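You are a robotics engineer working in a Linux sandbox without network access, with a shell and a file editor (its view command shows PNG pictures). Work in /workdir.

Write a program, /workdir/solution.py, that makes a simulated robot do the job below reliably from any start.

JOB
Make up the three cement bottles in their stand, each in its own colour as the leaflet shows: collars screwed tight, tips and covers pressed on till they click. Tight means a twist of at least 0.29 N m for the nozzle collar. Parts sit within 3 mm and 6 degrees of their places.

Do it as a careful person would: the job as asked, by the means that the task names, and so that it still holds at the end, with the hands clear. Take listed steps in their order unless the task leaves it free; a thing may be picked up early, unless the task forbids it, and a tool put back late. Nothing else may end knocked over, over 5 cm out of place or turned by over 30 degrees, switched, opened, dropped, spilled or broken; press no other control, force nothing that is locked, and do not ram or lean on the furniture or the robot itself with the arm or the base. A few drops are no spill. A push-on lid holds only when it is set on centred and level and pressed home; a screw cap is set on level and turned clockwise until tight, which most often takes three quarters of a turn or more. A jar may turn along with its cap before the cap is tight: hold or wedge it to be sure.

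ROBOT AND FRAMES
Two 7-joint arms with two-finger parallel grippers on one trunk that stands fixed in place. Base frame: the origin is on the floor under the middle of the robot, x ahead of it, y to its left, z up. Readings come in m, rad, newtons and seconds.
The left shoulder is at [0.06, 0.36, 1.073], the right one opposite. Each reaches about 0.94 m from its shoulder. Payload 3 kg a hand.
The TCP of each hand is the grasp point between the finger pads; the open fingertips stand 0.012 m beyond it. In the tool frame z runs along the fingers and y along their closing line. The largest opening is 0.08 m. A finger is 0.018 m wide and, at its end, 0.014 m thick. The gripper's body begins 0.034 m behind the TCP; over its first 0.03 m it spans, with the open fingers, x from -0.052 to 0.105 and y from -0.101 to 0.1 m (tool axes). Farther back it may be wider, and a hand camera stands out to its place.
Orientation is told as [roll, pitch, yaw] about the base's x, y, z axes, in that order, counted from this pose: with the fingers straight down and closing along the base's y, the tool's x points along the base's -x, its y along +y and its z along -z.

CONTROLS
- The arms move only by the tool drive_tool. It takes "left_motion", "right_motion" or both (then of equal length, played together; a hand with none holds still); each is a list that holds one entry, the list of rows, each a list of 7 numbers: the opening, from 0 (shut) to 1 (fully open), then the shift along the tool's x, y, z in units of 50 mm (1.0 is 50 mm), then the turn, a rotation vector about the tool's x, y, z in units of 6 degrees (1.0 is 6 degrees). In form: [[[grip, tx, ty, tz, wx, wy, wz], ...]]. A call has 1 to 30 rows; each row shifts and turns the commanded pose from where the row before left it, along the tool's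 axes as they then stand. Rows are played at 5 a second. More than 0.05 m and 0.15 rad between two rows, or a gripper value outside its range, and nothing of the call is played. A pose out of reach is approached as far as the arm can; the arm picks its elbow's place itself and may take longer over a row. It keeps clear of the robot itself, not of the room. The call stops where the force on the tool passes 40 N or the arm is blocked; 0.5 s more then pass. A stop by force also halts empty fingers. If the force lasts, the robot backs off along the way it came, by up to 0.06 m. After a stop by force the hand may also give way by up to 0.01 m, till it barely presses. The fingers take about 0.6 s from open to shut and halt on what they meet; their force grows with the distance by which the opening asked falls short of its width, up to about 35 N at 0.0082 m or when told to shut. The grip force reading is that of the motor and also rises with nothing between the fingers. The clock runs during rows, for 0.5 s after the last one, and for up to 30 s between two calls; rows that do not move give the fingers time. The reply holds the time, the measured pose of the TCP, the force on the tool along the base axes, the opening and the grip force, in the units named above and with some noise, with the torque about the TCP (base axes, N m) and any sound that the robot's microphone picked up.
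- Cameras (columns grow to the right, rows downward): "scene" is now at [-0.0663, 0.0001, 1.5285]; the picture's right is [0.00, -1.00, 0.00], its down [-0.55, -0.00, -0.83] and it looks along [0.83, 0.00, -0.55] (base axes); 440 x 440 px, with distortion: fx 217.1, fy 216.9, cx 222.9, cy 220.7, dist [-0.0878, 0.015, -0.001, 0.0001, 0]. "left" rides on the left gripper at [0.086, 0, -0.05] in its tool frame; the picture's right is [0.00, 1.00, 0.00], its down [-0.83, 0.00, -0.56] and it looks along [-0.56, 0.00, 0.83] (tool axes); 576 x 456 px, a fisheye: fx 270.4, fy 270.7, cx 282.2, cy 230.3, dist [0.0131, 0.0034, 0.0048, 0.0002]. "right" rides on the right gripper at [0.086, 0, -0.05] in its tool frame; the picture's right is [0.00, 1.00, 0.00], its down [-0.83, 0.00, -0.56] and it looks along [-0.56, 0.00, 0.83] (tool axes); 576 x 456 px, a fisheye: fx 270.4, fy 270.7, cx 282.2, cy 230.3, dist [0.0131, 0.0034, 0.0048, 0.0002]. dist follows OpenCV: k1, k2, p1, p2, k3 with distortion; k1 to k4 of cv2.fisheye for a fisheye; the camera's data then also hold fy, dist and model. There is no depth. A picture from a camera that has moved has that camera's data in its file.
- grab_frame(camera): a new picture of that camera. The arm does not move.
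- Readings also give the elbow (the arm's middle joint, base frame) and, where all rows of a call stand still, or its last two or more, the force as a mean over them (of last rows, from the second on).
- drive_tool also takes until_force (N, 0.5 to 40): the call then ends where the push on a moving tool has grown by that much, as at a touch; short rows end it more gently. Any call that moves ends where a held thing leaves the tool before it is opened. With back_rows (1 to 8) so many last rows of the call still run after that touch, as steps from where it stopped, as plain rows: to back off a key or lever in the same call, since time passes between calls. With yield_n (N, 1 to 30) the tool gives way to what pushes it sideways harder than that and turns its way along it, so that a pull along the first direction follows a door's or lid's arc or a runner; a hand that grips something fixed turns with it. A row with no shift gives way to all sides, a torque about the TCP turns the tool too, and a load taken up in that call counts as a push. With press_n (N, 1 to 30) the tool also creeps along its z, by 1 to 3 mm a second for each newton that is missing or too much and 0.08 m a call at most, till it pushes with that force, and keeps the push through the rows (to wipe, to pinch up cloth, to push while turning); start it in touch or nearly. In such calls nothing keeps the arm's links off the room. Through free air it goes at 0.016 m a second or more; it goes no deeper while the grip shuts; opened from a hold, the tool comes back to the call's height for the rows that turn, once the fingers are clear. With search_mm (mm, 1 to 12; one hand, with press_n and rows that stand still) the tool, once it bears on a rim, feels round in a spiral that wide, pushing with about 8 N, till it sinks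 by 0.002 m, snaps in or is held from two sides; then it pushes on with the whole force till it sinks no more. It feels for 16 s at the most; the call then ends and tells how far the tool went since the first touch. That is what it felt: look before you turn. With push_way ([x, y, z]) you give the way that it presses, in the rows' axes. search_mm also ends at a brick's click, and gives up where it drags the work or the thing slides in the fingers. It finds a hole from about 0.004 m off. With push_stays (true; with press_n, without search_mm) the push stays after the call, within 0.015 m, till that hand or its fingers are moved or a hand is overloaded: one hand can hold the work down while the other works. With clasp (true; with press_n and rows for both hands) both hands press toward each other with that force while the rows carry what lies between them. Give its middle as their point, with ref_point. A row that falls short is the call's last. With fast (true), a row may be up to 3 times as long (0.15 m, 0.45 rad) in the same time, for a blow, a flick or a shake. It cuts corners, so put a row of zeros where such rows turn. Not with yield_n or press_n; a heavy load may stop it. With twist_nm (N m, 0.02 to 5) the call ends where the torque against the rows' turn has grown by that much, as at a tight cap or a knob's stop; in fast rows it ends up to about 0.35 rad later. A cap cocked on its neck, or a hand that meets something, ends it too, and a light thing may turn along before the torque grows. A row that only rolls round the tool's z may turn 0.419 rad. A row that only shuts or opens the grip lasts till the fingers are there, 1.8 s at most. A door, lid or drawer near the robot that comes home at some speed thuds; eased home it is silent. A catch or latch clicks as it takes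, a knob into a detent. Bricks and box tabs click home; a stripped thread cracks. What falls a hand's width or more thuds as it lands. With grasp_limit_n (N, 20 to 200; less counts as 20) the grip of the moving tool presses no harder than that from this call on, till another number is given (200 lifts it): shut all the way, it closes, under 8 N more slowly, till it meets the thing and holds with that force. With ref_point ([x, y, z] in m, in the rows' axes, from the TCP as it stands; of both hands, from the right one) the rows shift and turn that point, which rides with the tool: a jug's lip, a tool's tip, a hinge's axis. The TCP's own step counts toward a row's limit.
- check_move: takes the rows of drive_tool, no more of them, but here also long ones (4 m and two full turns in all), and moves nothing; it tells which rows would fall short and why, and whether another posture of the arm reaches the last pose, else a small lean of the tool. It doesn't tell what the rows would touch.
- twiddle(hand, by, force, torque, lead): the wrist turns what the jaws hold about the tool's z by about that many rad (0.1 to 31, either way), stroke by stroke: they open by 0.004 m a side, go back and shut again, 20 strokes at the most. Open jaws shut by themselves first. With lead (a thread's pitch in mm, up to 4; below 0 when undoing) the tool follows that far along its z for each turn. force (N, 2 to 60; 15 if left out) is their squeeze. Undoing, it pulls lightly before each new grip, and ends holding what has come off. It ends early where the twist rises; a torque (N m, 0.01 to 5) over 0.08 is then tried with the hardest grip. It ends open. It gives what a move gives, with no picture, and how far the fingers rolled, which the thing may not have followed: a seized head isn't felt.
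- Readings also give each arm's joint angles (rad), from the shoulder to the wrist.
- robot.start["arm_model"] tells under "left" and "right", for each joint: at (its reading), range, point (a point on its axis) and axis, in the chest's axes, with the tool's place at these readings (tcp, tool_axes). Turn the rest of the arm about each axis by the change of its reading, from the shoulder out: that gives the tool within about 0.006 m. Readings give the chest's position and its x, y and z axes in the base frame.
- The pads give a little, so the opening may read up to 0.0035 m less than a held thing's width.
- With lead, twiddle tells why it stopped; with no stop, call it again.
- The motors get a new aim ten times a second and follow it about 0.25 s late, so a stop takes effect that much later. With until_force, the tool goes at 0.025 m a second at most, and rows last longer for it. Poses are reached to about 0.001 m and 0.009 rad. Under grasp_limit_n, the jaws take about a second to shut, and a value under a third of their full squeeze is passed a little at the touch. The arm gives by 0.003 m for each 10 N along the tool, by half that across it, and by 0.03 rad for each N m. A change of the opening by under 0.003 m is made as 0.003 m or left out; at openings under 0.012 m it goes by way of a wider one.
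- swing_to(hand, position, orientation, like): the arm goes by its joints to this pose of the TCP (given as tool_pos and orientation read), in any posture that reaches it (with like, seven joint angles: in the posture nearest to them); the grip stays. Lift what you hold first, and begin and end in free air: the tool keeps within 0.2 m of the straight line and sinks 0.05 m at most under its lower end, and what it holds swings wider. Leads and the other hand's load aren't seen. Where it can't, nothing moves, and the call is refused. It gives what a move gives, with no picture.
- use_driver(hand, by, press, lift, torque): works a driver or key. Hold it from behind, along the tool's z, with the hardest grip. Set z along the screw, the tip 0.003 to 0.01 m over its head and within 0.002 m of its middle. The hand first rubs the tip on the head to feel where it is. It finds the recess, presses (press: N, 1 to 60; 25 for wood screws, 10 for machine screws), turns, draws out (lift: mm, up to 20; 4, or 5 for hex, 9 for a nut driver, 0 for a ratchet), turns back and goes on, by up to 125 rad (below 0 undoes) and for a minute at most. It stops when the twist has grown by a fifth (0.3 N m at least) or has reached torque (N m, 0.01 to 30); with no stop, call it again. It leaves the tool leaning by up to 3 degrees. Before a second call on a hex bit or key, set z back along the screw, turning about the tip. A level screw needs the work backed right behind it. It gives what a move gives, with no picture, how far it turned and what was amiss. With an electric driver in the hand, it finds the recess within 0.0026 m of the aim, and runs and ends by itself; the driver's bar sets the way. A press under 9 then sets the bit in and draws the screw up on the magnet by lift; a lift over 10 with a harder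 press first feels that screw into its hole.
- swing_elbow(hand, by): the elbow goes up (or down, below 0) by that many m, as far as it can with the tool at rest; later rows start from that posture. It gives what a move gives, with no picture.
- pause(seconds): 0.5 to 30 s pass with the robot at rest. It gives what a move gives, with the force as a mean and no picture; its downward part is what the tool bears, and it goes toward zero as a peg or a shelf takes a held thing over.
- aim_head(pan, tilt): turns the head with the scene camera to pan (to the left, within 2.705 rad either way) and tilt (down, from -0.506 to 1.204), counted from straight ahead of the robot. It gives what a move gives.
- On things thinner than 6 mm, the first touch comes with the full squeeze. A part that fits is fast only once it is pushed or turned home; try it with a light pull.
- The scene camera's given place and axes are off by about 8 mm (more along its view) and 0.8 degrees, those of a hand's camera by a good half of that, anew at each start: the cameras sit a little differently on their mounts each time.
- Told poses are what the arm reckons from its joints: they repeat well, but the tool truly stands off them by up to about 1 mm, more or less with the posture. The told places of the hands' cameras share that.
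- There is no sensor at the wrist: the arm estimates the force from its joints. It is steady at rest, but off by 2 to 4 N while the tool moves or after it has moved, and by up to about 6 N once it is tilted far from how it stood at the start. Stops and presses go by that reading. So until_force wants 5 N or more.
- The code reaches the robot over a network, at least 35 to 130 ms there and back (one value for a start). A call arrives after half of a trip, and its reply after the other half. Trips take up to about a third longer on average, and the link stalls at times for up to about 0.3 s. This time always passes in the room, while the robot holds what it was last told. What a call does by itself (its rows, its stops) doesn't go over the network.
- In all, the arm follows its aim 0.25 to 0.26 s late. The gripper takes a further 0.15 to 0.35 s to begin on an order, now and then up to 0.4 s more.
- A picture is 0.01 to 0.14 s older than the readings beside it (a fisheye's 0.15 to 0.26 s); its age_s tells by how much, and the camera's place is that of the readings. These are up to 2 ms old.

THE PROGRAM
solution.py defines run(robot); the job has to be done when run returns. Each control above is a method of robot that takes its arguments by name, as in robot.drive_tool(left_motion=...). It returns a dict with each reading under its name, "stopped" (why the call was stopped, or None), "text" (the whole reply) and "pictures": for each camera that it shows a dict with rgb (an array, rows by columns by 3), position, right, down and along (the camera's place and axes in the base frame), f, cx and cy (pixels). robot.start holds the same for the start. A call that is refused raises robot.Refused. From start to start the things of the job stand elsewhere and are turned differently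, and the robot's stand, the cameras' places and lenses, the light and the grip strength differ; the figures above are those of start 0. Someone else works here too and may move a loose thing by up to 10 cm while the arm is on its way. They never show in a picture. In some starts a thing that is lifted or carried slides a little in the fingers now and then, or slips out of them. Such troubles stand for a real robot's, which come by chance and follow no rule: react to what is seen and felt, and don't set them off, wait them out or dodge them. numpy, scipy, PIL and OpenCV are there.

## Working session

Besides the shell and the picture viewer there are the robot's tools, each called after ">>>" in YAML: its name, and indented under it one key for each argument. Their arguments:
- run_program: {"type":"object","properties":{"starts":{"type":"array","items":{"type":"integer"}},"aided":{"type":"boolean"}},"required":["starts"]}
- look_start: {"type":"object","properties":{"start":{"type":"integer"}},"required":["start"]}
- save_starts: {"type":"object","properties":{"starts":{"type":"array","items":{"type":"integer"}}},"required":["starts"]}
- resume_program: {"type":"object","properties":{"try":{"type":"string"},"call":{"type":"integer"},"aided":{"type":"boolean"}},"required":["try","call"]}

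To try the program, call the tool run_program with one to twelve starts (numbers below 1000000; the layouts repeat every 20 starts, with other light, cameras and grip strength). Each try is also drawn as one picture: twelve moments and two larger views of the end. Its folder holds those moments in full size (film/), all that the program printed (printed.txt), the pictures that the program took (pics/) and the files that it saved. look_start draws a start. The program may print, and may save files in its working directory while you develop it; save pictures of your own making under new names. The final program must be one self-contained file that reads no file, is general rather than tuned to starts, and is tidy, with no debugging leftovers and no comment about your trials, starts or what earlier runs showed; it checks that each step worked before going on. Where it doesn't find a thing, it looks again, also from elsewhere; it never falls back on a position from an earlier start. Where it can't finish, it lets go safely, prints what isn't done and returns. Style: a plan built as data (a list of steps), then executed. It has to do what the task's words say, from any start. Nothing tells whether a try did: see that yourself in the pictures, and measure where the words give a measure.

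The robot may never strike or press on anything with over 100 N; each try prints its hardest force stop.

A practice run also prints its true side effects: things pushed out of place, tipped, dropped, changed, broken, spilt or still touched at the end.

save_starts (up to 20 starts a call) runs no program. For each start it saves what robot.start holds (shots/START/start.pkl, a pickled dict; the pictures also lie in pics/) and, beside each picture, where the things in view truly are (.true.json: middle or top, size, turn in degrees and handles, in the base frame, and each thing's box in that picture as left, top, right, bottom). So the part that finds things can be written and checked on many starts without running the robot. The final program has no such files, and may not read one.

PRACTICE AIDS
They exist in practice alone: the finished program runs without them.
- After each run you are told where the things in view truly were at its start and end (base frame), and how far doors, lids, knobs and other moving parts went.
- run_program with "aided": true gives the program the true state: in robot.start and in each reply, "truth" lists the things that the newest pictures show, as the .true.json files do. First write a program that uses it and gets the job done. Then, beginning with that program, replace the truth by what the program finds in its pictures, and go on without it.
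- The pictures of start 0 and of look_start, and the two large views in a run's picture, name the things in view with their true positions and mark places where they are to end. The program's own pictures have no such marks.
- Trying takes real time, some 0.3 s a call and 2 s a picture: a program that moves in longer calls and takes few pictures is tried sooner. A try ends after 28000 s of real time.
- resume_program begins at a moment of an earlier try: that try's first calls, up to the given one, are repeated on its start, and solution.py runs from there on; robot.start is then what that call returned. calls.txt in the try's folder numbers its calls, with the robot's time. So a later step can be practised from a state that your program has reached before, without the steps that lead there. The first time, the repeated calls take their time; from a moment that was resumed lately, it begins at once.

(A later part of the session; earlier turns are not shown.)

```bash
cd /workdir; cat src/c_arm.py src/d_things.py
```

```text
# ---------------------------------------------------------------- hands

def tool_axes(yaw, tilt=0.0):
    """Fingers down, turned by yaw; a tilt above zero lowers the camera."""
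    return turn(UP * yaw) @ turn([0, -tilt, 0]) @ FINGERS_DOWN


class Link:
    """The robot, and its latest readings."""

    def __init__(self, robot):
        self.robot, self.reply = robot, robot.start

    def call(self, control, **arguments):
        try:
            self.reply = getattr(self.robot, control)(**arguments)
        except self.robot.Refused as refusal:
            raise Trouble(f'{control} was refused: {refusal}') from None
        return self.reply


class Hand:
    SHIFT_UNIT, TURN_UNIT, OPEN = 50 * MM, np.radians(6), 80 * MM
    PAD = np.array([0, 0, 4 * MM])
    TWIST_LIMIT = np.radians(142)
    BODY = (((-22, -101, -110), (22, 101, -34)), ((-52, -16, -80), (-20, 16, -45)), ((72, -15, -82), (112, 15, -43)))
    FINGER = (((-9, 0, -6), (9, 14, 12)), ((-11, 8, -34), (11, 27, -6)))

    def __init__(self, link, side):
        self.link, self.side = link, side
        self.sign = 1 if side == 'left' else -1
        self.shoulder = np.array([0.06, 0.36 * self.sign, 1.073])
        self.lens = np.array([0.086, 0.0, -0.0504])
        self.lens_axes = turn([0, -np.arctan2(0.5617, 0.8273), 0]) @ turn(UP * np.pi / 2)
        self.opening = self.OPEN
        self.load = self.load_foot = self.load_axes = None
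        self.aim, self.aim_axes = self.place, self.axes

    def reading(self, name):
        return np.array(self.link.reply[f'{self.side}_{name}'])

    @property
    def place(self):
        return self.reading('tool_pos')

    @property
    def axes(self):
        return Rotation.from_euler('xyz', self.reading('orientation')).as_matrix() @ FINGERS_DOWN

    @property
    def is_level(self):
        return self.axes[2, 2] > -0.3

    def spare_reach(self, place, axes):
        wrist = (place - self.shoulder) @ axes - [0, 0, 0.207]
        return 0.718 - np.hypot(wrist[2], length(wrist[:2]) - 0.088)

    def within_reach(self, place, axes):
        while self.spare_reach(place, axes) < 3 * MM:
            place = place + 2 * MM * unit(self.shoulder - place)
        return place

    def middle_yaw(self, place):
        """The yaw at which the wrist's last joint is in the middle of its range."""
        return bearing(place - self.shoulder) - 0.8 * self.sign

    def posture(self, place, axes):
        """A pose as seven numbers that can be blended: place, lean and a yaw within the wrist's range."""
        lean = swing(-UP, axes[:, 2])
        twist = bearing(-turn(-lean) @ axes[:, 0]) - self.middle_yaw(place)
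        return np.r_[place, lean, self.middle_yaw(place) + (twist + np.pi) % (2 * np.pi) - np.pi]

    def twist(self, place, axes):
        return self.posture(place, axes)[6] - self.middle_yaw(place)

    def path(self, start, start_axes, end, end_axes, step):
        first, last = self.posture(start, start_axes), self.posture(end, end_axes)
        change = last - first
        count = int(max(length(change[:3]) / step, (length(change[3:6]) + abs(change[6])) / 0.13)) + 1
        return [(pose[:3], turn(pose[3:6]) @ tool_axes(pose[6])) for pose in np.linspace(first, last, count + 1)[1:]]

    def boxes(self, opening, loaded=True):
        """Lowest and highest corners of the boxes that the hand and its load fill, in the tool frame."""
        finger = np.array(self.FINGER) * MM + [0, opening / 2, 0]
        boxes = [np.array(self.BODY) * MM, finger, np.sort(finger * [1, -1, 1], axis=1)]
        if loaded and self.load:
            points = self.load_foot + self.load.shape.surface @ self.load_axes.T
            boxes.append([[points.min(0), points.max(0)]])
        return np.concatenate(boxes)

    def drive(self, rows, **how):
        """Play rows of shifts and turns; returns whether they all ran."""
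        rows = [[self.opening / self.OPEN, *map(float, row)] for row in rows]
        stopped = self.link.call('drive_tool', **{f'{self.side}_motion': [rows]}, **how)['stopped']
        if stopped or 'press_n' in how:
            self.aim, self.aim_axes = self.place, self.axes
        if self.load and self.opening == 0 and self.reading('width') < self.load.shape.radius:
            part, self.load = self.load, None
            part.lose(self.place)
            raise Trouble(f'the {part} is not between the fingers')
        if stopped and 'until_force' not in how:
            raise Trouble(f'the {self.side} hand was stopped: {stopped}')
        return not stopped

    def follow(self, poses, **how):
        for start in range(0, len(poses), 30):
            rows = []
            for place, axes in poses[start:start + 30]:
                shift = np.round((place - self.aim) @ self.aim_axes, 4)
                spin = np.round(turn_of(self.aim_axes.T @ axes) / self.TURN_UNIT, 2)
                rows.append(np.r_[shift / self.SHIFT_UNIT, spin])
                self.aim = self.aim + self.aim_axes @ shift
                self.aim_axes = self.aim_axes @ turn(spin * self.TURN_UNIT)
            if not self.drive(rows, **how):
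                return False
        return True

    def go(self, place, axes=None, step=35 * MM, **how):
        return self.follow(self.path(self.aim, self.aim_axes, place, self.aim_axes if axes is None else axes, step), **how)

    def settle(self, place, axes):
        """Go to a pose in free air and take out what error is left."""
        self.go(place, axes, 8 * MM)
        for _ in range(4):
            miss, spin = place - self.place, turn_of(axes @ self.axes.T)
            if length(miss * [1, 1, 0.5]) < 0.3 * MM and length(spin) < 0.01:
                break
            if length(miss) > 8 * MM or length(spin) > 0.1:
                self.aim, self.aim_axes = self.place, self.axes
                raise Trouble(f'the {self.side} hand fell short of its aim')
            self.follow([(self.aim + 0.8 * miss, turn(0.8 * spin) @ self.aim_axes)])
        self.aim, self.aim_axes = self.place, self.axes

    def roll(self, angle, step=0.4, **how):
        """Turn about the fingers' axis; above zero is clockwise as seen from the wrist."""
        count = int(np.ceil(abs(angle) / step))
        spin = round(angle / count / self.TURN_UNIT, 2)
        self.aim_axes = self.aim_axes @ turn(UP * spin * count * self.TURN_UNIT)
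        self.drive([[0, 0, 0, 0, 0, spin]] * count, **how)

    def swing_to(self, place, axes, like):
        angles = Rotation.from_matrix(axes @ FINGERS_DOWN).as_euler('xyz')
        stopped = self.link.call('swing_to', hand=self.side, position=place.tolist(), orientation=angles.tolist(),
                                 like=like)['stopped']
        self.aim, self.aim_axes = self.place, self.axes
        if stopped:
            raise Trouble(f'the {self.side} arm was stopped: {stopped}')

    def jaws(self, opening):
        if opening != self.opening:
            self.opening = opening
            self.drive([np.zeros(6)])

    def take(self, part):
        """Shut the fingers on a part, which they centre between them."""
        self.load_foot, self.load_axes = (part.foot - self.place) @ self.axes, self.axes.T @ part.axes
        self.load_axes = turn(swing(self.load_axes[:, 2], unit(self.load_axes[:, 2] * [1, 0, 1]))) @ self.load_axes
        self.load_foot[1] = 0.0
        self.load = part
        part.lose(part.foot)
        self.jaws(0.0)

    def look(self):
        self.link.call('pause', seconds=0.5)
        picture = self.link.robot.grab_frame(camera=self.side)['pictures'][self.side]
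        return View(picture, self.place + self.axes @ self.lens, self.axes @ self.lens_axes)

    def calibrate(self):
        """Find how the camera sits on its mount from where it shows the open finger pads."""
        self.jaws(self.OPEN)
        place, axes, matched = fit([self.look()], [PadShape(-1), PadShape(1)], 'black', self.place, self.axes,
                                   [4 * MM] * 3 + [0.005] * 3, reach=12 * MM)
        if matched < 0.8:
            raise Trouble(f'the {self.side} camera does not show the finger pads clearly')
        self.lens = (self.place + self.axes @ self.lens - place) @ axes
        self.lens_axes = axes.T @ self.axes @ self.lens_axes


def gap(boxes, place, axes, points):
    """The distance from boxes that ride on the tool to the nearest of the points."""
    local = ((points - place) @ axes)[:, None]
    return length(np.maximum(0, np.maximum(boxes[:, 0] - local, local - boxes[:, 1]))).min()


def lowest(boxes, place, axes):
    """The height of the lowest corner of boxes that ride on the tool."""
    return place[2] + (boxes * axes[2]).min(1).sum(1).min()


# ---------------------------------------------------------------- things

# grip: height of the pads on the part; tilt: the hand's preferred lean;
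# mouth, seat: height of the part's foot on its base where it first meets it and where it comes to rest.
Kind = namedtuple('Kind', 'name shape grip tilt mouth seat')
BOTTLE_PROFILE = [(0, 18.5), (2.5, 21), (52, 21), (56.7, 19.9), (60.8, 17.4), (63.5, 12), (64.5, 9), (74, 9), (76, 8.3)]
COLLAR_PROFILE = [(0, 12.7), (0.4, 13), (11.5, 13), (13, 12.4), (15.5, 5.7), (23.7, 5.5), (23.8, 2.7), (29.5, 2.4)]
SEATED_BOTTLE = Lathe(BOTTLE_PROFILE, band=(30, 48), sunk=25)
BOTTLE = Kind('bottle', Lathe(BOTTLE_PROFILE, band=(30, 48)), 43 * MM, 0.0, 22 * MM, 0.0)
COLLAR = Kind('collar', Lathe(COLLAR_PROFILE), 10.5 * MM, 0.25, 76 * MM, 74 * MM)
TIP = Kind('tip', Lathe([(0, 5.8), (11, 5.8), (11.1, 3.7), (32.8, 1.0)]), 11.5 * MM, 0.4, 30 * MM, 24 * MM)
COVER = Kind('cover', Lathe([(0, 6.3), (24, 6.35), (26, 6.0), (28, 2.7)]), 12.5 * MM, 0.4, 33 * MM, 11 * MM)
COLLAR_HOME = 66 * MM


class Stand:
    """The stand: the middle of its top, its axes, and which pocket each colour's label marks."""

    def __init__(self, top, yaw):
        self.top, self.axes = top, turn(UP * yaw)
        self.pockets, self.empty = {}, {-1, 0, 1}

    @classmethod
    def find(cls, views):
        """The stand, if a grey patch in the views has its outline and its three labels."""
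        shape = StandShape(())
        for spot in spots(views, 'grey'):
            yaws = np.radians(np.arange(-60, 61, 3))
            guesses = [(*lay_on(views, shape, 'grey', spot, turn(UP * yaw)), yaw) for yaw in yaws]
            share, top, yaw = max(guesses, key=lambda guess: guess[0])
            stand = cls(top, yaw)
            if share > 0.5 and stand.measure(views, 0.7) and stand.read_labels(views):
                return stand
        return None

    def read_labels(self, views):
        label = np.mgrid[-34:-34:1j, -32:32:33j, -24:-4:9j].reshape(3, -1).T * MM
        for colour in COLOURS:
            shares = [painted(views, colour, self.top + (label + [0, index * StandShape.PITCH, 0]) @ self.axes.T)
                      for index in (-1, 0, 1)]
            if max(shares) > 0.02:
                self.pockets[colour] = int(np.argmax(shares)) - 1
        return len(set(self.pockets.values())) == 3

    def measure(self, views, needed=0.45):
        """Correct the pose by the views; returns whether they show the stand there."""
        top, axes, matched = fit(views, [StandShape(self.empty)], None, self.top, self.axes,
                                 [5 * MM] * 3 + [1e-5, 1e-5, 0.05])
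        if matched > needed:
            self.top, self.axes = top, axes
        return matched > needed

    def surface(self):
        grid = np.mgrid[-1:1:9j, -1:1:27j].reshape(2, -1).T * StandShape.HALF
        return self.top + np.vstack([np.c_[grid, np.full(len(grid), z)] for z in (0, -14 * MM)]) @ self.axes.T


class Pocket:
    def __init__(self, stand, colour):
        self.stand, self.colour, self.index = stand, colour, stand.pockets[colour]

    def __str__(self):
        return f'{self.colour} pocket'

    def at(self, height):
        return self.stand.top + self.stand.axes @ [0, self.index * StandShape.PITCH, height - StandShape.DEPTH]

    def measure(self, views):
        return self.stand.measure(views)


class Part:
    """A bottle, collar, tip or cover, the base that it goes on, and its pose where that is known."""
    POSES = [np.eye(3)] + [axes_along(np.array([np.cos(a), np.sin(a), 0])) for a in np.arange(18) * np.pi / 9]

    def __init__(self, kind, colour, base):
        self.kind, self.colour, self.base = kind, colour, base
        self.foot, self.axes, self.lost_near = None, np.eye(3), None
        self.on_base = False

    def __str__(self):
        return f'{self.colour} {self.kind.name}'

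    @property
    def shape(self):
        return SEATED_BOTTLE if self.kind is BOTTLE and self.on_base else self.kind.shape

    @property
    def lean(self):
        return length(swing(UP, self.axes[:, 2]))

    def at(self, height):
        return self.foot + self.axes[:, 2] * height

    def surface(self):
        return self.foot + self.shape.surface @ self.axes.T

    def lose(self, near):
        self.foot, self.lost_near, self.on_base = None, near, False

    def overlap(self, views, foot, axes):
        return overlap(views, self.shape, self.colour, foot, axes)

    def measure(self, views, reach=10 * MM):
        """Correct the pose by the views; returns whether they show the part there."""
        foot, axes, matched = fit(views, [self.shape], self.colour, self.foot, self.axes, [5 * MM] * 3 + [0.1] * 3,
                                  reach=reach)
        seen = matched > 0.45 and self.overlap(views, foot, axes) > 0.5
        if seen:
            self.foot, self.axes = foot, axes
        return seen
```

```bash
cd /workdir; cat src/e_job.py
```

```text
# ---------------------------------------------------------------- the bench: looking and getting about

Stance = namedtuple('Stance', 'cost place axes')


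class Bench:
    """What is known of the bench, and the ways to look at it and to move over it."""

    def __init__(self, robot):
        self.link = Link(robot)
        self.left, self.right = self.hands = Hand(self.link, 'left'), Hand(self.link, 'right')
        self.stand, self.parts = None, {}

    @property
    def board(self):
        return self.stand.top[2] - StandShape.HEIGHT

    def obstacles(self, near, *without):
        things = [self.stand] + [part for part in self.parts.values() if part.foot is not None and part not in without]
        points = np.vstack([thing.surface() for thing in things])
        return np.vstack([points[length((points - near)[:, :2]) < 0.2], near - 10 * UP])

    def room(self, hand, place, axes):
        """The free distance round the hand and its load in that pose."""
        boxes = hand.boxes(hand.reading('width'))
        return min(gap(boxes, place, axes, self.obstacles(place)), lowest(boxes, place, axes) - self.board)

    def travel(self, hand, place, axes):
        """Up, across and down, just high enough for the hand and its load to pass over everything."""
        start, start_axes = hand.aim, hand.aim_axes
        needed = min(12 * MM, self.room(hand, start, start_axes), self.room(hand, place, axes)) - 1 * MM
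        for height in max(start[2], place[2]) + np.arange(20) * 10 * MM:
            ends = [np.r_[end[:2], height] for end in (start, place)]
            if all(self.room(hand, *pose) > needed for pose in hand.path(ends[0], start_axes, ends[1], axes, 15 * MM)):
                break
        if height - start[2] > 5 * MM:
            hand.go(ends[0], start_axes, 20 * MM)
        if height - place[2] > 5 * MM:
            hand.go(ends[1], axes)
        hand.go(place, axes, 25 * MM)

    def park(self, hand):
        place = np.array([0.52, 0.36 * hand.sign, self.board + 0.24])
        if hand.is_level:
            hand.go(hand.aim + hand.aim_axes[:, 2] * (0.58 - hand.aim[0]))
            hand.go(np.r_[hand.aim[:2], place[2] + 0.03])
            hand.swing_to(place + 0.03 * UP, FINGERS_DOWN, [0.0, 0.3, 0.0, 1.9, 0.0, 1.0, 0.0])
        elif length(hand.place - place) > 0.05:
            self.travel(hand, place, FINGERS_DOWN)

    def make_way_for(self, hand):
        for other in self.hands:
            if other is not hand or other.is_level:
                self.park(other)

    def look_both_sides(self, hand, place, axes, back=45 * MM, aside=25 * MM):
        """Two views of what lies at the fingers in that pose, from a little way back."""
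        views = []
        for side in sorted((-aside, aside), key=lambda side: length(place + axes[:, 1] * side - hand.place)):
            post = hand.within_reach(place + axes @ [0, side, -back], axes)
            while self.room(hand, post, axes) < 8 * MM:
                post = post + 5 * MM * UP
            self.travel(hand, post, axes)
            views.append(hand.look())
        return views

    def find_stand(self):
        for x, hand, y in product((0.6, 0.68, 0.5), self.hands, (0.14, 0.34)):
            views = []
            for side in (0.05, -0.05):
                hand.go(np.array([x, (y + side) * hand.sign, 1.0]), FINGERS_DOWN)
                views.append(hand.look())
            stand = Stand.find(views)
            if stand:
                return stand
            hand.go(np.array([0.52, 0.36 * hand.sign, 1.0]), FINGERS_DOWN)
        raise Trouble('the stand is not to be seen')

    def search(self, views, parts):
        """Give lost parts the poses that best explain the patches of their colours."""
        guesses = []
        for colour in {part.colour for part in parts}:
            for spot in spots(views, colour):
                height = spot[2] - self.board
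                poses = Part.POSES[:None if height < 50 * MM else 1] if -10 * MM < height < 0.14 else []
                guesses += [(*lay_on(views, part.shape, colour, spot, axes), axes, part)
                            for part, axes in product(parts, poses) if part.colour == colour]
        for share, foot, axes, part in sorted(guesses, key=lambda guess: -guess[0]):
            if share > 0.55 and part.foot is None and self.could_rest(part, foot, axes):
                part.foot, part.axes = foot, axes

    def could_rest(self, part, foot, axes):
        """Whether the pose is one on the bench, on the stand or on the part's base, and not taken by another part."""
        middle = foot + axes[:, 2] * part.shape.height / 2
        for other in self.parts.values():
            if other.foot is not None and other is not part.base and length(other.at(other.shape.height / 2) - middle) < 12 * MM:
                return False
        height = (foot + part.shape.surface @ axes.T)[:, 2].min() - self.board
        over_stand = (np.abs((middle - self.stand.top) @ self.stand.axes)[:2] < StandShape.HALF).all()
        return -12 * MM < height < (0.13 if over_stand else 14 * MM)

    def survey(self, parts):
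        """Look over the bench from one place after another till all these parts are found."""
        row = [self.stand.top + [0, y, 0] for y in (-0.3, 0.3, -0.1, 0.1)]
        targets = [part.lost_near for part in parts if part.lost_near is not None] + row
        for (nearer, yaw), target in product(((0.07, 0.0), (0.04, 0.9), (0.04, -0.9), (0.2, 0.0)), targets):
            lost = [part for part in parts if part.foot is None]
            if not lost:
                return
            hand = min((hand for hand in self.hands if not hand.load), key=lambda hand: length(hand.shoulder - target))
            self.make_way_for(hand)
            hand.jaws(hand.OPEN)
            place = np.r_[target[0] - nearer, target[1], self.board + 0.17]
            self.search(self.look_both_sides(hand, place, tool_axes(yaw), 0.0, 40 * MM), lost)
        lost = [str(part) for part in parts if part.foot is None]
        if lost:
            raise Trouble('not to be seen: ' + ', '.join(lost))

    def notice_changes(self, views, hand):
        """Follow loose parts near the hand that are no longer where they were."""
        loose = [part for part in self.parts.values() if part.foot is not None and not part.on_base]
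        for part in loose:
            if length(part.foot - hand.place) < 0.25 and part.overlap(views, part.foot, part.axes) < 0.25:
                before = part.foot, part.axes
                part.foot = None
                self.search(views, [part])
                if part.foot is None:
                    part.foot, part.axes = before


# ---------------------------------------------------------------- handling parts

class Handler(Bench):
    """Picking parts up and putting them down."""
    TILTS = (0, 0.12, 0.25, 0.4, 0.6, 0.8, 1.0, 1.3, 1.57, 1.85, 2.1, -0.2, -0.4, -1.3, -1.57, -1.85, -2.1)
    GIVE = 0.6 * MM

    @staticmethod
    def opening_for(part, slack):
        return round(2 * (part.shape.radius + slack), 3)

    def stance(self, hand, part, grip, goal, picking):
        """The best pose of a hand that has the part at the goal; grip and goal are each a foot and an axis."""
        foot, axis = goal
        frame = np.eye(3) if axis[2] > 0.995 else axes_along(axis)
        floor = (foot + part.shape.surface @ frame.T)[:, 2].min() if picking or axis[2] < 0.5 else self.board
        upright = turn(swing(FINGERS_DOWN @ grip[1], UP)) @ FINGERS_DOWN
        boxes = hand.boxes(self.opening_for(part, (10 if picking else 4) * MM), loaded=False)
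        others, own = self.obstacles(foot, part), foot + part.shape.surface @ frame.T
        stances = []
        for yaw in np.arange(24) * np.pi / 12:
            axes = frame @ turn(UP * yaw) @ upright
            place = foot - axes @ grip[0]
            rise = max(0.0, floor + 1.5 * MM - lowest(boxes, place, axes))
            if axes[2, 2] > -0.5 or rise > ((3 if axis[2] > 0.5 else 7) if picking else 2) * MM:
                continue
            place = place + rise * UP
            spare, twist = hand.spare_reach(place, axes), hand.twist(place, axes)
            if spare > 0 and abs(twist) < hand.TWIST_LIMIT and (not picking or gap(boxes, place, axes, own) > 1.5 * MM):
                room = min(gap(boxes, place + lift, axes, others) for lift in (0, 15 * MM * UP, -20 * MM * axes[:, 2]))
                cost = (0.1 * abs(twist - 0.8 * hand.sign) + 0.03 * length(turn_of(axes @ hand.axes.T))
                        + max(0.0, 1.5 - room / (10 * MM)) + max(0.0, 0.5 - spare / (40 * MM)))
                stances += [Stance(cost, place, axes)] * int(room > 2.5 * MM)
        return min(stances, key=lambda stance: stance.cost, default=None)

    def choose_grasp(self, part, goals):
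        """The hand and its stance at the part, for the first of the goals that one grip can serve."""
        for goal in goals:
            options = []
            for hand, tilt in product(self.hands, self.TILTS):
                axis = tool_axes(0, tilt).T @ UP
                grip = hand.PAD - axis * part.kind.grip, axis
                start = part.at(part.kind.grip) - UP * part.kind.grip, UP
                pick = self.stance(hand, part, grip, start if part.lean < 0.1 else (part.foot, part.axes[:, 2]), True)
                put = pick and self.stance(hand, part, grip, goal, False)
                if put:
                    options.append((pick.cost + put.cost + 2 * abs(tilt - part.kind.tilt), hand, pick))
            if options:
                return (*min(options, key=lambda option: option[0])[1:], goal)
        raise Trouble(f'no hand can get at the {part}')

    def resting_goals(self, part):
        """Poses for a part at the clearest place in front of the stand: upright, and lying ready to be stood up."""
        places = [self.stand.top + self.stand.axes @ [-0.11, y, -StandShape.HEIGHT] for y in np.arange(-4, 6) * 0.03]
        place = max(places, key=lambda place: min(0.08, length(self.obstacles(place, part) - place).min())
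                    - 0.05 * length(place - self.stand.top))
        back = self.stand.axes[:, 0]
        return [(place, UP), (place + back * part.shape.height / 2 + UP * part.shape.radius, -back)]

    def pick(self, part, goals):
        """Find the part, take it and lift it; returns the hand and the goal that its grip serves."""
        for _ in range(4):
            if part.foot is None:
                self.survey([part])
            hand, stance, goal = self.choose_grasp(part, goals)
            self.make_way_for(hand)
            hand.jaws(self.opening_for(part, 10 * MM))
            expected = part.at(part.kind.grip)
            views = self.look_both_sides(hand, stance.place, stance.axes)
            if not part.measure(views):
                part.lose(expected)
                self.search(views, [part])
                continue
            self.notice_changes(views, hand)
            chosen, stance, goal = self.choose_grasp(part, goals)
            if chosen is hand and length(part.at(part.kind.grip) - expected) < 15 * MM:
                self.grasp(hand, part, stance)
                return hand, goal
        raise Trouble(f'the {part} is not where it was seen')

    def grasp(self, hand, part, stance):
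        self.travel(hand, stance.place - 45 * MM * stance.axes[:, 2], stance.axes)
        hand.settle(stance.place - 35 * MM * stance.axes[:, 2], stance.axes)
        if not hand.go(stance.place + 1 * MM * UP, stance.axes, 5 * MM, until_force=8):
            raise Trouble(f'the hand met something on its way to the {part}')
        hand.settle(stance.place, stance.axes)
        if part.overlap([hand.look()], part.foot, part.axes) < 0.5:
            raise Trouble(f'the {part} is not between the open fingers')
        hand.take(part)
        hand.go(hand.aim + 30 * MM * UP, step=6 * MM)
        self.check_load(hand, hand.look())

    def check_load(self, hand, view):
        """See how the part sits in the fingers; returns whether it has shifted."""
        part = hand.load
        known, known_axes = hand.place + hand.axes @ hand.load_foot, hand.axes @ hand.load_axes
        foot, axes, matched = fit([view], [part.shape], part.colour, known, known_axes,
                                  [2 * MM, 1 * MM, 2 * MM, 0.03, 0.1, 0.03], hand.axes)
        shifted = length(foot - known) > 1.2 * MM or length(axes[:, 2] - known_axes[:, 2]) > 0.05
        if shifted:
            hand.load_foot, hand.load_axes = (foot - hand.place) @ hand.axes, hand.axes.T @ axes
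        return shifted

    def load_stance(self, hand, goal):
        stance = self.stance(hand, hand.load, (hand.load_foot, hand.load_axes[:, 2]), goal, False)
        if not stance:
            part = hand.load
            if goal[0][2] > self.board + part.shape.radius + 1 * MM:
                self.set_aside(hand)
            raise Trouble(f'the {part} cannot be put down as it is held')
        return stance

    def release(self, hand):
        """Take the push off the part, open the fingers and draw back; returns the part."""
        part = hand.load
        hand.go(np.r_[hand.aim[:2], hand.place[2] - 0.5 * MM], step=3 * MM)
        part.foot, part.axes = hand.place + hand.axes @ hand.load_foot, hand.axes @ hand.load_axes
        hand.load = None
        hand.jaws(self.opening_for(part, 4 * MM))
        hand.go(hand.aim + 40 * MM * UP, step=8 * MM)
        return part

    def set_down(self, hand, goal):
        stance = self.load_stance(hand, goal)
        self.travel(hand, stance.place + 20 * MM * UP, stance.axes)
        hand.go(stance.place - 3 * MM * UP, step=3 * MM, until_force=6)
        self.release(hand)

    def set_aside(self, hand):
        grip = hand.load_foot, hand.load_axes[:, 2]
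        goals = [goal for goal in self.resting_goals(hand.load) if self.stance(hand, hand.load, grip, goal, False)]
        if not goals:
            raise Trouble(f'there is no place to put the {hand.load} down')
        self.set_down(hand, goals[0])

    def fetch(self, part):
        """The hand that holds the part ready for its base; an awkward part is set down and taken anew."""
        for _ in range(3):
            holders = [hand for hand in self.hands if hand.load is part]
            if holders:
                return holders[0]
            goals = [(part.base.at(part.kind.seat), UP)] + self.resting_goals(part)
            hand, goal = self.pick(part, goals)
            if goal is goals[0]:
                return hand
            self.set_down(hand, goal)
        raise Trouble(f'the {part} cannot be brought upright')

    def bring(self, part):
        """Fetch a part and hold it centred just over its base; returns the hand and its stance at the mouth."""
        hand = self.fetch(part)
        stance = self.load_stance(hand, (part.base.at(part.kind.mouth), UP))
        views = self.look_both_sides(hand, stance.place, stance.axes, 30 * MM)
        if not part.base.measure(views):
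            raise Trouble(f'the {part.base} is not where it was')
        self.check_load(hand, views[-1])
        for _ in range(3):
            stance = self.load_stance(hand, (part.base.at(part.kind.mouth), UP))
            self.travel(hand, stance.place + 14 * MM * UP, stance.axes)
            hand.settle(stance.place + 3 * MM * UP, stance.axes)
            if not self.check_load(hand, hand.look()):
                return hand, stance
            hand.go(hand.aim + 11 * MM * UP)
        raise Trouble(f'the {part} keeps shifting in the fingers')

    def let_go_on_base(self, hand, stance, tolerance):
        """Release a part and see that it sits on its base."""
        part = self.release(hand)
        part.on_base = True
        seat = part.base.at(part.kind.seat)
        if not part.measure(self.look_both_sides(hand, stance.place, stance.axes, 35 * MM), 5 * MM):
            part.lose(seat)
            raise Trouble(f'the {part} is not to be seen on the {part.base}')
        if length(part.foot - seat) > tolerance or part.lean > 0.1:
            part.on_base = False
            raise Trouble(f'the {part} sits {length(part.foot - seat) / MM:.1f} mm and {np.degrees(part.lean):.0f} degrees off')


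# ---------------------------------------------------------------- the job's steps

class Job(Handler):
    def find_things(self, _):
        for hand in self.hands:
            hand.go(np.array([0.52, 0.36 * hand.sign, 1.0]), FINGERS_DOWN)
            hand.calibrate()
        self.stand = self.find_stand()
        for colour in COLOURS:
            base = Pocket(self.stand, colour)
            for kind in (BOTTLE, COLLAR, TIP, COVER):
                base = self.parts[kind.name, colour] = Part(kind, colour, base)
        self.survey(list(self.parts.values()))

    def seat_bottle(self, colour):
        bottle = self.parts['bottle', colour]
        hand, stance = self.bring(bottle)
        floor = stance.place - BOTTLE.mouth * UP
        hand.go(floor - 3 * MM * UP, step=4 * MM, until_force=10)
        if hand.place[2] - floor[2] > 3 * MM:
            raise Trouble(f'the {bottle} stopped {(hand.place[2] - floor[2]) / MM:.0f} mm short of the floor of its pocket')
        self.let_go_on_base(hand, stance, 3.5 * MM)
        self.stand.empty.discard(bottle.base.index)

    def set_collar(self, colour):
        hand, stance = self.bring(self.parts['collar', colour])
        hand.go(stance.place - 6 * MM * UP, step=2 * MM, until_force=10)
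        self.let_go_on_base(hand, stance, 3.5 * MM)

    def reach_collar(self, collar, axes):
        """Bring the left hand's open fingers down round a collar, from straight above."""
        hand = self.left
        hand.jaws(self.opening_for(collar, 7 * MM))
        views = self.look_both_sides(hand, collar.at(13.5 * MM), axes)
        if not (collar.measure(views) and collar.base.measure(views)):
            raise Trouble(f'the {collar} is not to be seen on its bottle')
        self.travel(hand, collar.at(13.5 * MM) + 35 * MM * UP, axes)

    def run_down_collar(self, colour):
        collar, hand = self.parts['collar', colour], self.left
        self.make_way_for(hand)
        axes = tool_axes(hand.middle_yaw(collar.foot) + hand.TWIST_LIMIT)
        self.reach_collar(collar, axes)
        if not hand.go(collar.at(14.5 * MM), axes, 5 * MM, until_force=8):
            raise Trouble(f'the hand met something on its way to the {collar}')
        for _ in range(8):
            last_stroke = collar.foot[2] - collar.base.foot[2] < COLLAR_HOME + 1.7 * MM
            hand.settle(collar.at(13.5 * MM), axes)
            hand.jaws(0.0)
            hand.roll(2 * hand.TWIST_LIMIT, 0.21, press_n=10)
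            hand.go(hand.aim + 6 * MM * UP, step=3 * MM)
            hand.jaws(self.opening_for(collar, 7 * MM))
            hand.aim, hand.aim_axes = hand.place, hand.axes
            views = [hand.look()]
            hand.roll(-2 * hand.TWIST_LIMIT)
            views.append(hand.look())
            if not (collar.measure(views, 5 * MM) and collar.base.measure(views, 5 * MM)):
                raise Trouble(f'the {collar} is not to be seen on its bottle')
            if last_stroke:
                hand.go(hand.aim + 40 * MM * UP, step=10 * MM)
                return
        raise Trouble(f'the {collar} does not run down its thread')

    def hold_bottle(self, bottle):
        """Take a bottle from the front with the right hand level, just over the stand."""
        hand = self.right
        axes = self.stand.axes @ tool_axes(np.pi, -np.radians(87))
        ahead, aside = self.stand.axes[:, 0], self.stand.axes[:, 1]
        hand.jaws(self.opening_for(bottle, 8 * MM))
        if not hand.is_level:
            self.park(self.left)
            hand.swing_to(bottle.foot - 0.15 * ahead + 0.24 * UP, axes, [0.55, 1.0, 0.02, 1.59, -2.47, 1.0, -0.35])
        views = []
        for side in (20 * MM, -20 * MM):
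            hand.go(bottle.foot - 65 * MM * ahead + side * aside + 65 * MM * UP, axes, 25 * MM)
            views.append(hand.look())
        if not bottle.measure(views):
            raise Trouble(f'the {bottle} is not where it was')
        place = bottle.at(49 * MM) - 8 * MM * ahead
        hand.settle(place - 40 * MM * ahead, axes)
        if not hand.go(place, axes, 5 * MM, until_force=8):
            raise Trouble(f'the hand met something on its way to the {bottle}')
        hand.settle(place, axes)
        hand.jaws(0.0)

    def twist_tight(self, collar, axes):
        """Ratchet a collar with the left hand till both wrists feel it to be tight."""
        hand, holder = self.left, self.right
        place, twists = collar.at(13.5 * MM), []
        for _ in range(14):
            hand.settle(place, axes)
            rest = hand.reading('wrist_torque')[2] - holder.reading('wrist_torque')[2] if not twists else rest
            hand.jaws(0.0)
            for _ in range(6):
                hand.roll(np.radians(3))
                twists.append((hand.reading('wrist_torque')[2] - holder.reading('wrist_torque')[2] - rest) / 2)
                if len(twists) > 3 and np.mean(twists[-3:]) > 0.45:
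                    break
            hand.roll(-np.radians(1.5))
            hand.jaws(self.opening_for(collar, 4 * MM))
            if np.mean(twists[-3:]) > 0.45 or sum(twist > 0.35 for twist in twists) > 14:
                return
        raise Trouble(f'the {collar} takes a twist of only {np.mean(twists[-5:]):.2f} N m')

    def tighten_collar(self, colour):
        collar, hand, holder = self.parts['collar', colour], self.left, self.right
        axes = self.stand.axes @ tool_axes(np.radians(42))
        self.hold_bottle(collar.base)
        self.travel(hand, collar.at(13.5 * MM) + 100 * MM * UP, axes)
        hand.jaws(self.opening_for(collar, 7 * MM))
        hand.settle(collar.at(13.5 * MM) + 90 * MM * UP, axes)
        if not hand.go(collar.at(14.5 * MM), axes, 5 * MM, until_force=8):
            raise Trouble(f'the hand met something on its way to the {collar}')
        if not collar.measure([hand.look()], 5 * MM):
            raise Trouble(f'the {collar} is not between the open fingers')
        self.twist_tight(collar, axes)
        hand.go(hand.aim + 110 * MM * UP, step=15 * MM)
        holder.jaws(self.opening_for(collar.base, 1 * MM))
        holder.jaws(self.opening_for(collar.base, 8 * MM))
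        holder.go(holder.aim - 57 * MM * self.stand.axes[:, 0] + 3 * MM * UP, step=10 * MM)

    def push(self, hand, place, depth):
        """Aim that far below a pose, leaning against the way that the arm gives; returns the push in N."""
        outward = unit((place - hand.shoulder) * [1, 1, 0])
        hand.go(place - depth * (UP + 0.12 * outward), step=1.5 * MM, until_force=30)
        return hand.reading('contact_force')[2]

    def click_on(self, part, entry):
        """Press a part onto its base; entry is the height over the seat at which it begins to bear."""
        hand, stance = self.bring(part)
        rest = hand.reading('contact_force')[2]
        bearing_at = stance.place - (part.kind.mouth - part.kind.seat - entry) * UP
        if not hand.go(bearing_at + 1 * MM * UP, step=3 * MM, until_force=7):
            raise Trouble(f'the {part} met the top of the {part.base}')
        for depth in np.arange(9, 31, 3) * MM:
            force = self.push(hand, bearing_at, depth) - rest
            if 'heard' in self.link.reply['text']:
                self.push(hand, bearing_at, depth + 2 * MM)
                self.let_go_on_base(hand, stance, 2.5 * MM)
                return
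            if force > 27 or (force > 7 and bearing_at[2] - hand.place[2] < 1.3 * MM):
                break
        hand.go(bearing_at, step=3 * MM)
        raise Trouble(f'the {part} did not click at {force:.0f} N')

    def fit_tip(self, colour):
        self.click_on(self.parts['tip', colour], 6 * MM)

    def fit_cover(self, colour):
        self.click_on(self.parts['cover', colour], 5 * MM)

    def back_off(self):
        """After trouble: let go of whatever is not being carried, and get the hands off the work."""
        for hand in self.hands:
            if not hand.load and hand.opening == 0:
                hand.jaws(min(hand.OPEN, round(float(hand.reading('width')) + 10 * MM, 3)))
            if self.stand and hand.place[2] < self.board + 0.17:
                away = -60 * MM * self.stand.axes[:, 0] if hand.is_level else (110 if self.right.is_level else 35) * MM * UP
                hand.go(hand.aim + away, step=8 * MM)

    def clear_hands(self, _=None):
        for hand in self.hands:
            if hand.load:
                self.set_aside(hand)
            self.park(hand)


# ---------------------------------------------------------------- the plan

Step = namedtuple('Step', 'words action colour')
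STAGES = [
    [('stand the {} bottle in its pocket', Job.seat_bottle)],
    [('set the {} collar on its bottle', Job.set_collar), ('screw the {} collar down', Job.run_down_collar)],
    [('tighten the {} collar', Job.tighten_collar)],
    [('press the {} tip on', Job.fit_tip)],
    [('press the {} cover on', Job.fit_cover)],
]
PLAN = [Step('find the stand and the parts', Job.find_things, None)] + [
    Step(words.format(colour), action, colour) for stage in STAGES for colour in COLOURS for words, action in stage]
TRIES = 5


def attempt(job, words, action, *arguments):
    """Try an action, backing off after each trouble; returns whether it worked."""
    for count in range(TRIES):
        try:
            if count:
                job.back_off()
            action(job, *arguments)
            return True
        except Trouble as trouble:
            print(f'{words}: {trouble}')
    return False


def run(robot):
    job, undone = Job(robot), []
    for step in PLAN:
        blocked = any(earlier.colour in (None, step.colour) for earlier in undone)
        if blocked or not attempt(job, step.words, step.action, step.colour):
            undone.append(step)
            if not blocked and job.stand:
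                attempt(job, 'let go', Job.back_off)
                attempt(job, 'clear the hands', Job.clear_hands)
    if job.stand:
        attempt(job, 'clear the hands', Job.clear_hands)
    print('Not done: ' + '; '.join(step.words for step in undone) if undone else 'All three bottles are made up.')
```

```bash
cd /workdir; cat dev/addon.py dev/rv.py; ls runs
```

```text
# ======================= development logging (not part of the final program)
import pickle, time, traceback
np.set_printoptions(suppress=True, precision=1, linewidth=220)
_T = {'truth': [], 'n': 0, 't0': time.time(), 'job': None, 'calls': 0, 'last': {}}
_NAMES = {'bottle': 'banded', 'collar': 'collar', 'tip': 'dispensing', 'cover': 'cover'}
_LOG = []
def _truth(part, foot, axis):
    mid = foot + axis * part.shape.height / 2
    c = [t for t in _T['truth'] if _NAMES[part.kind.name] in t['name']]
    if not c: return ''
    t = min(c, key=lambda t: length(np.array(t['centre']) - mid))
    return f"err {(mid - t['centre']) / MM} tilt {np.degrees(length(swing(UP, axis))):.1f}/{t['tilt']} yaw {t['yaw']}"
def _look(self):
    self.link.call('pause', seconds=0.5)
    rep = self.link.robot.grab_frame(camera=self.side); _T['calls'] += 1
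    picture = rep['pictures'][self.side]
    _T['truth'] = rep.get('truth') or []
    v = View(picture, self.place + self.axes @ self.lens, self.axes @ self.lens_axes)
    v.number = _T['calls']
    _LOG.append(dict(n=v.number, side=self.side, origin=v.origin, axes=v.axes, place=self.place, tool=self.axes, width=float(self.reading('width')),
                     cam={k: picture[k] for k in ('f', 'fy', 'cx', 'cy', 'dist')}, truth=_T['truth'], load=self.load and (str(self.load), self.load_foot.copy(), self.load_axes.copy())))
    return v
Hand.look = _look
_call0 = Link.call
def _call(self, control, **a):
    _T['calls'] += 1
    rep = _call0(self, control, **a)
    extra = [l[:110] for l in rep['text'].split('\n') if not l.startswith(('left', 'right', 'chest', 'head', 'time_s')) and l.strip()]
    if rep['stopped'] or any('heard' in l for l in extra): print(f"   #{_T['calls']} {control}", rep['stopped'], extra)
    return rep
Link.call = _call
_fit0 = fit
def fit(*a, **k):
    r = _fit0(*a, **k); _T['fit'] = r; return r
_measure0 = Part.measure
def _measure(self, views, *a):
    before = self.foot
    ok = _measure0(self, views, *a)
    foot, axes, m = _T['fit']
    print(f"   #{views[-1].number} {self} {'ok' if ok else 'NO'} {foot / MM} moved {length(foot - before) / MM:.1f} m {m:.2f} iou {self.overlap(views, foot, axes):.2f}", _truth(self, foot, axes[:, 2]))
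    return ok
Part.measure = _measure
_smeasure0 = Stand.measure
def _smeasure(self, views, *a):
    ok = _smeasure0(self, views, *a); top, axes, m = _T['fit']
    print(f"   #{views[-1].number} stand {'ok' if ok else 'NO'} {top / MM} yaw {np.degrees(turn_of(axes)[2]):.1f} m {m:.2f}", [(t['centre'], t['yaw']) for t in _T['truth'] if t['name'] == 'bottle stand'])
    return ok
Stand.measure = _smeasure
_check0 = Handler.check_load
def _check(self, hand, view):
    part = hand.load; f0, a0 = hand.load_foot, hand.load_axes
    r = _check0(self, hand, view)
    foot, axes, m = _T['fit']
    f1, a1 = (foot - hand.place) @ hand.axes, hand.axes.T @ axes
    print(f"   #{view.number} load {r} d {(f1 - f0) / MM} rot {np.degrees(swing(a0[:, 2], a1[:, 2]))} m {m:.2f} iou {part.overlap([view], foot, axes):.2f} w {hand.reading('width') / MM:.1f} | prior", _truth(part, hand.place + hand.axes @ f0, hand.axes @ a0[:, 2]), '| fit', _truth(part, foot, axes[:, 2]))
    return r
Handler.check_load = _check
_choose0 = Handler.choose_grasp
def _choose(self, part, goals):
    t = time.process_time(); hand, st, goal = _choose0(self, part, goals)
    p = hand.posture(st.place, st.axes)
    print(f"   grasp {part} {hand.side} cost {st.cost:.2f} yaw {np.degrees(p[6]):.0f} lean {np.degrees(length(p[3:6])):.0f} cam {st.axes[2, 0]:.2f} goal {[g is goal for g in goals].index(True)} cpu {time.process_time() - t:.1f}")
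    return hand, st, goal
Handler.choose_grasp = _choose
_search0 = Bench.search
def _search(self, views, parts):
    t = time.process_time(); _search0(self, views, parts)
    print(f"   #{views[-1].number} search cpu {time.process_time() - t:.1f}")
    for p in parts:
        if p.foot is not None: print(f"      found {p} {p.foot / MM} iou {p.overlap(views, p.foot, p.axes):.2f}", _truth(p, p.foot, p.axes[:, 2]))
        elif len(parts) < 3: print(f"      not found {p}", [(t['centre'], t['tilt'], t['yaw']) for t in _T['truth'] if _NAMES[p.kind.name] in t['name']])
Bench.search = _search
_push0 = Job.push
def _push(self, hand, place, depth):
    f = _push0(self, hand, place, depth)
    print(f"      push {depth / MM:.0f} at {(hand.place - place) / MM} F {hand.reading('contact_force')}")
    return f
Job.push = _push
_roll0 = Hand.roll
def _roll(self, angle, *a, **k):
    _roll0(self, angle, *a, **k)
    if abs(angle) < 0.1:
        o = _T['job'].right
        print(f"      twist {np.degrees(angle):.0f} L {self.reading('wrist_torque')[2]:.2f} R {o.reading('wrist_torque')[2]:.2f} lag {np.degrees(turn_of(self.axes @ self.aim_axes.T)[2]):.1f} FL {self.reading('contact_force')} FR {o.reading('contact_force')}")
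Hand.roll = _roll
_attempt0 = attempt
def attempt(job, words, action, *a):
    _T['job'] = job
    print(f"== #{_T['calls']} t={job.link.reply['time_s']:.0f} real {time.time() - _T['t0']:.0f} cpu {time.process_time():.0f}: {words}")
    if STOP_AT and words.startswith(STOP_AT): raise StopIteration
    state = {k: v for k, v in job.__dict__.items()}
    return _attempt0(job, words, action, *a)
_run0 = run
def run(robot):
    try: _run0(robot)
    except StopIteration: pass
    except Exception: traceback.print_exc()
    pickle.dump(_LOG, open('views.pkl', 'wb'))
import pickle, glob, os, sys, time
from PIL import Image
exec(''.join(open('/workdir/src/'+f).read() for f in sorted(os.listdir('/workdir/src')) if f.endswith('.py')))
np.set_printoptions(suppress=True, precision=2, linewidth=220)
_s=open('/workdir/dev/vt.py').read(); exec(_s[_s.index('def draw'):_s.index('def pad_mount')])
class Run:
    def __init__(s, name):
        s.dir=glob.glob(f'/workdir/runs/{name}*')[0]
        s.log={e['n']:e for e in pickle.load(open(s.dir+'/views.pkl','rb'))}
        fs=sorted((f for f in glob.glob(s.dir+'/pics/*.png') if not os.path.basename(f).startswith('000') and 'scene' not in f),key=lambda f:int(os.path.basename(f).split('_')[0]))
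        s.files=dict(zip(s.log,fs[len(fs)-len(s.log):] if len(fs)>=len(s.log) else fs))
        if len(fs)!=len(s.log): print('pictures',len(fs),'log',len(s.log))
    def view(s,n):
        e=s.log[n]; f=s.files[n]
        v=View(dict(e['cam'],rgb=np.array(Image.open(f))[...,:3]),e['origin'],e['axes']); v.e=e; v.number=n; return v
def paintmap(v): return (np.dstack([v.paint['yellow'],v.paint['green']+v.paint['yellow'],v.paint['blue']]).clip(0,1)*255).astype(np.uint8)
002_start0
003_start0
004_start0
005_start0
006_start0
007_start0
008_start0
009_start0
010_start1
011_start0
012_start1
013_start0
014_start0
015_start0
016_start0
017_start0
018_start0
019_start0
020_start0
021_start0
022_start0
023_start0
024_start0
025_start0
025_start1
025_start2
025_start3
026_start0
027_start0
```

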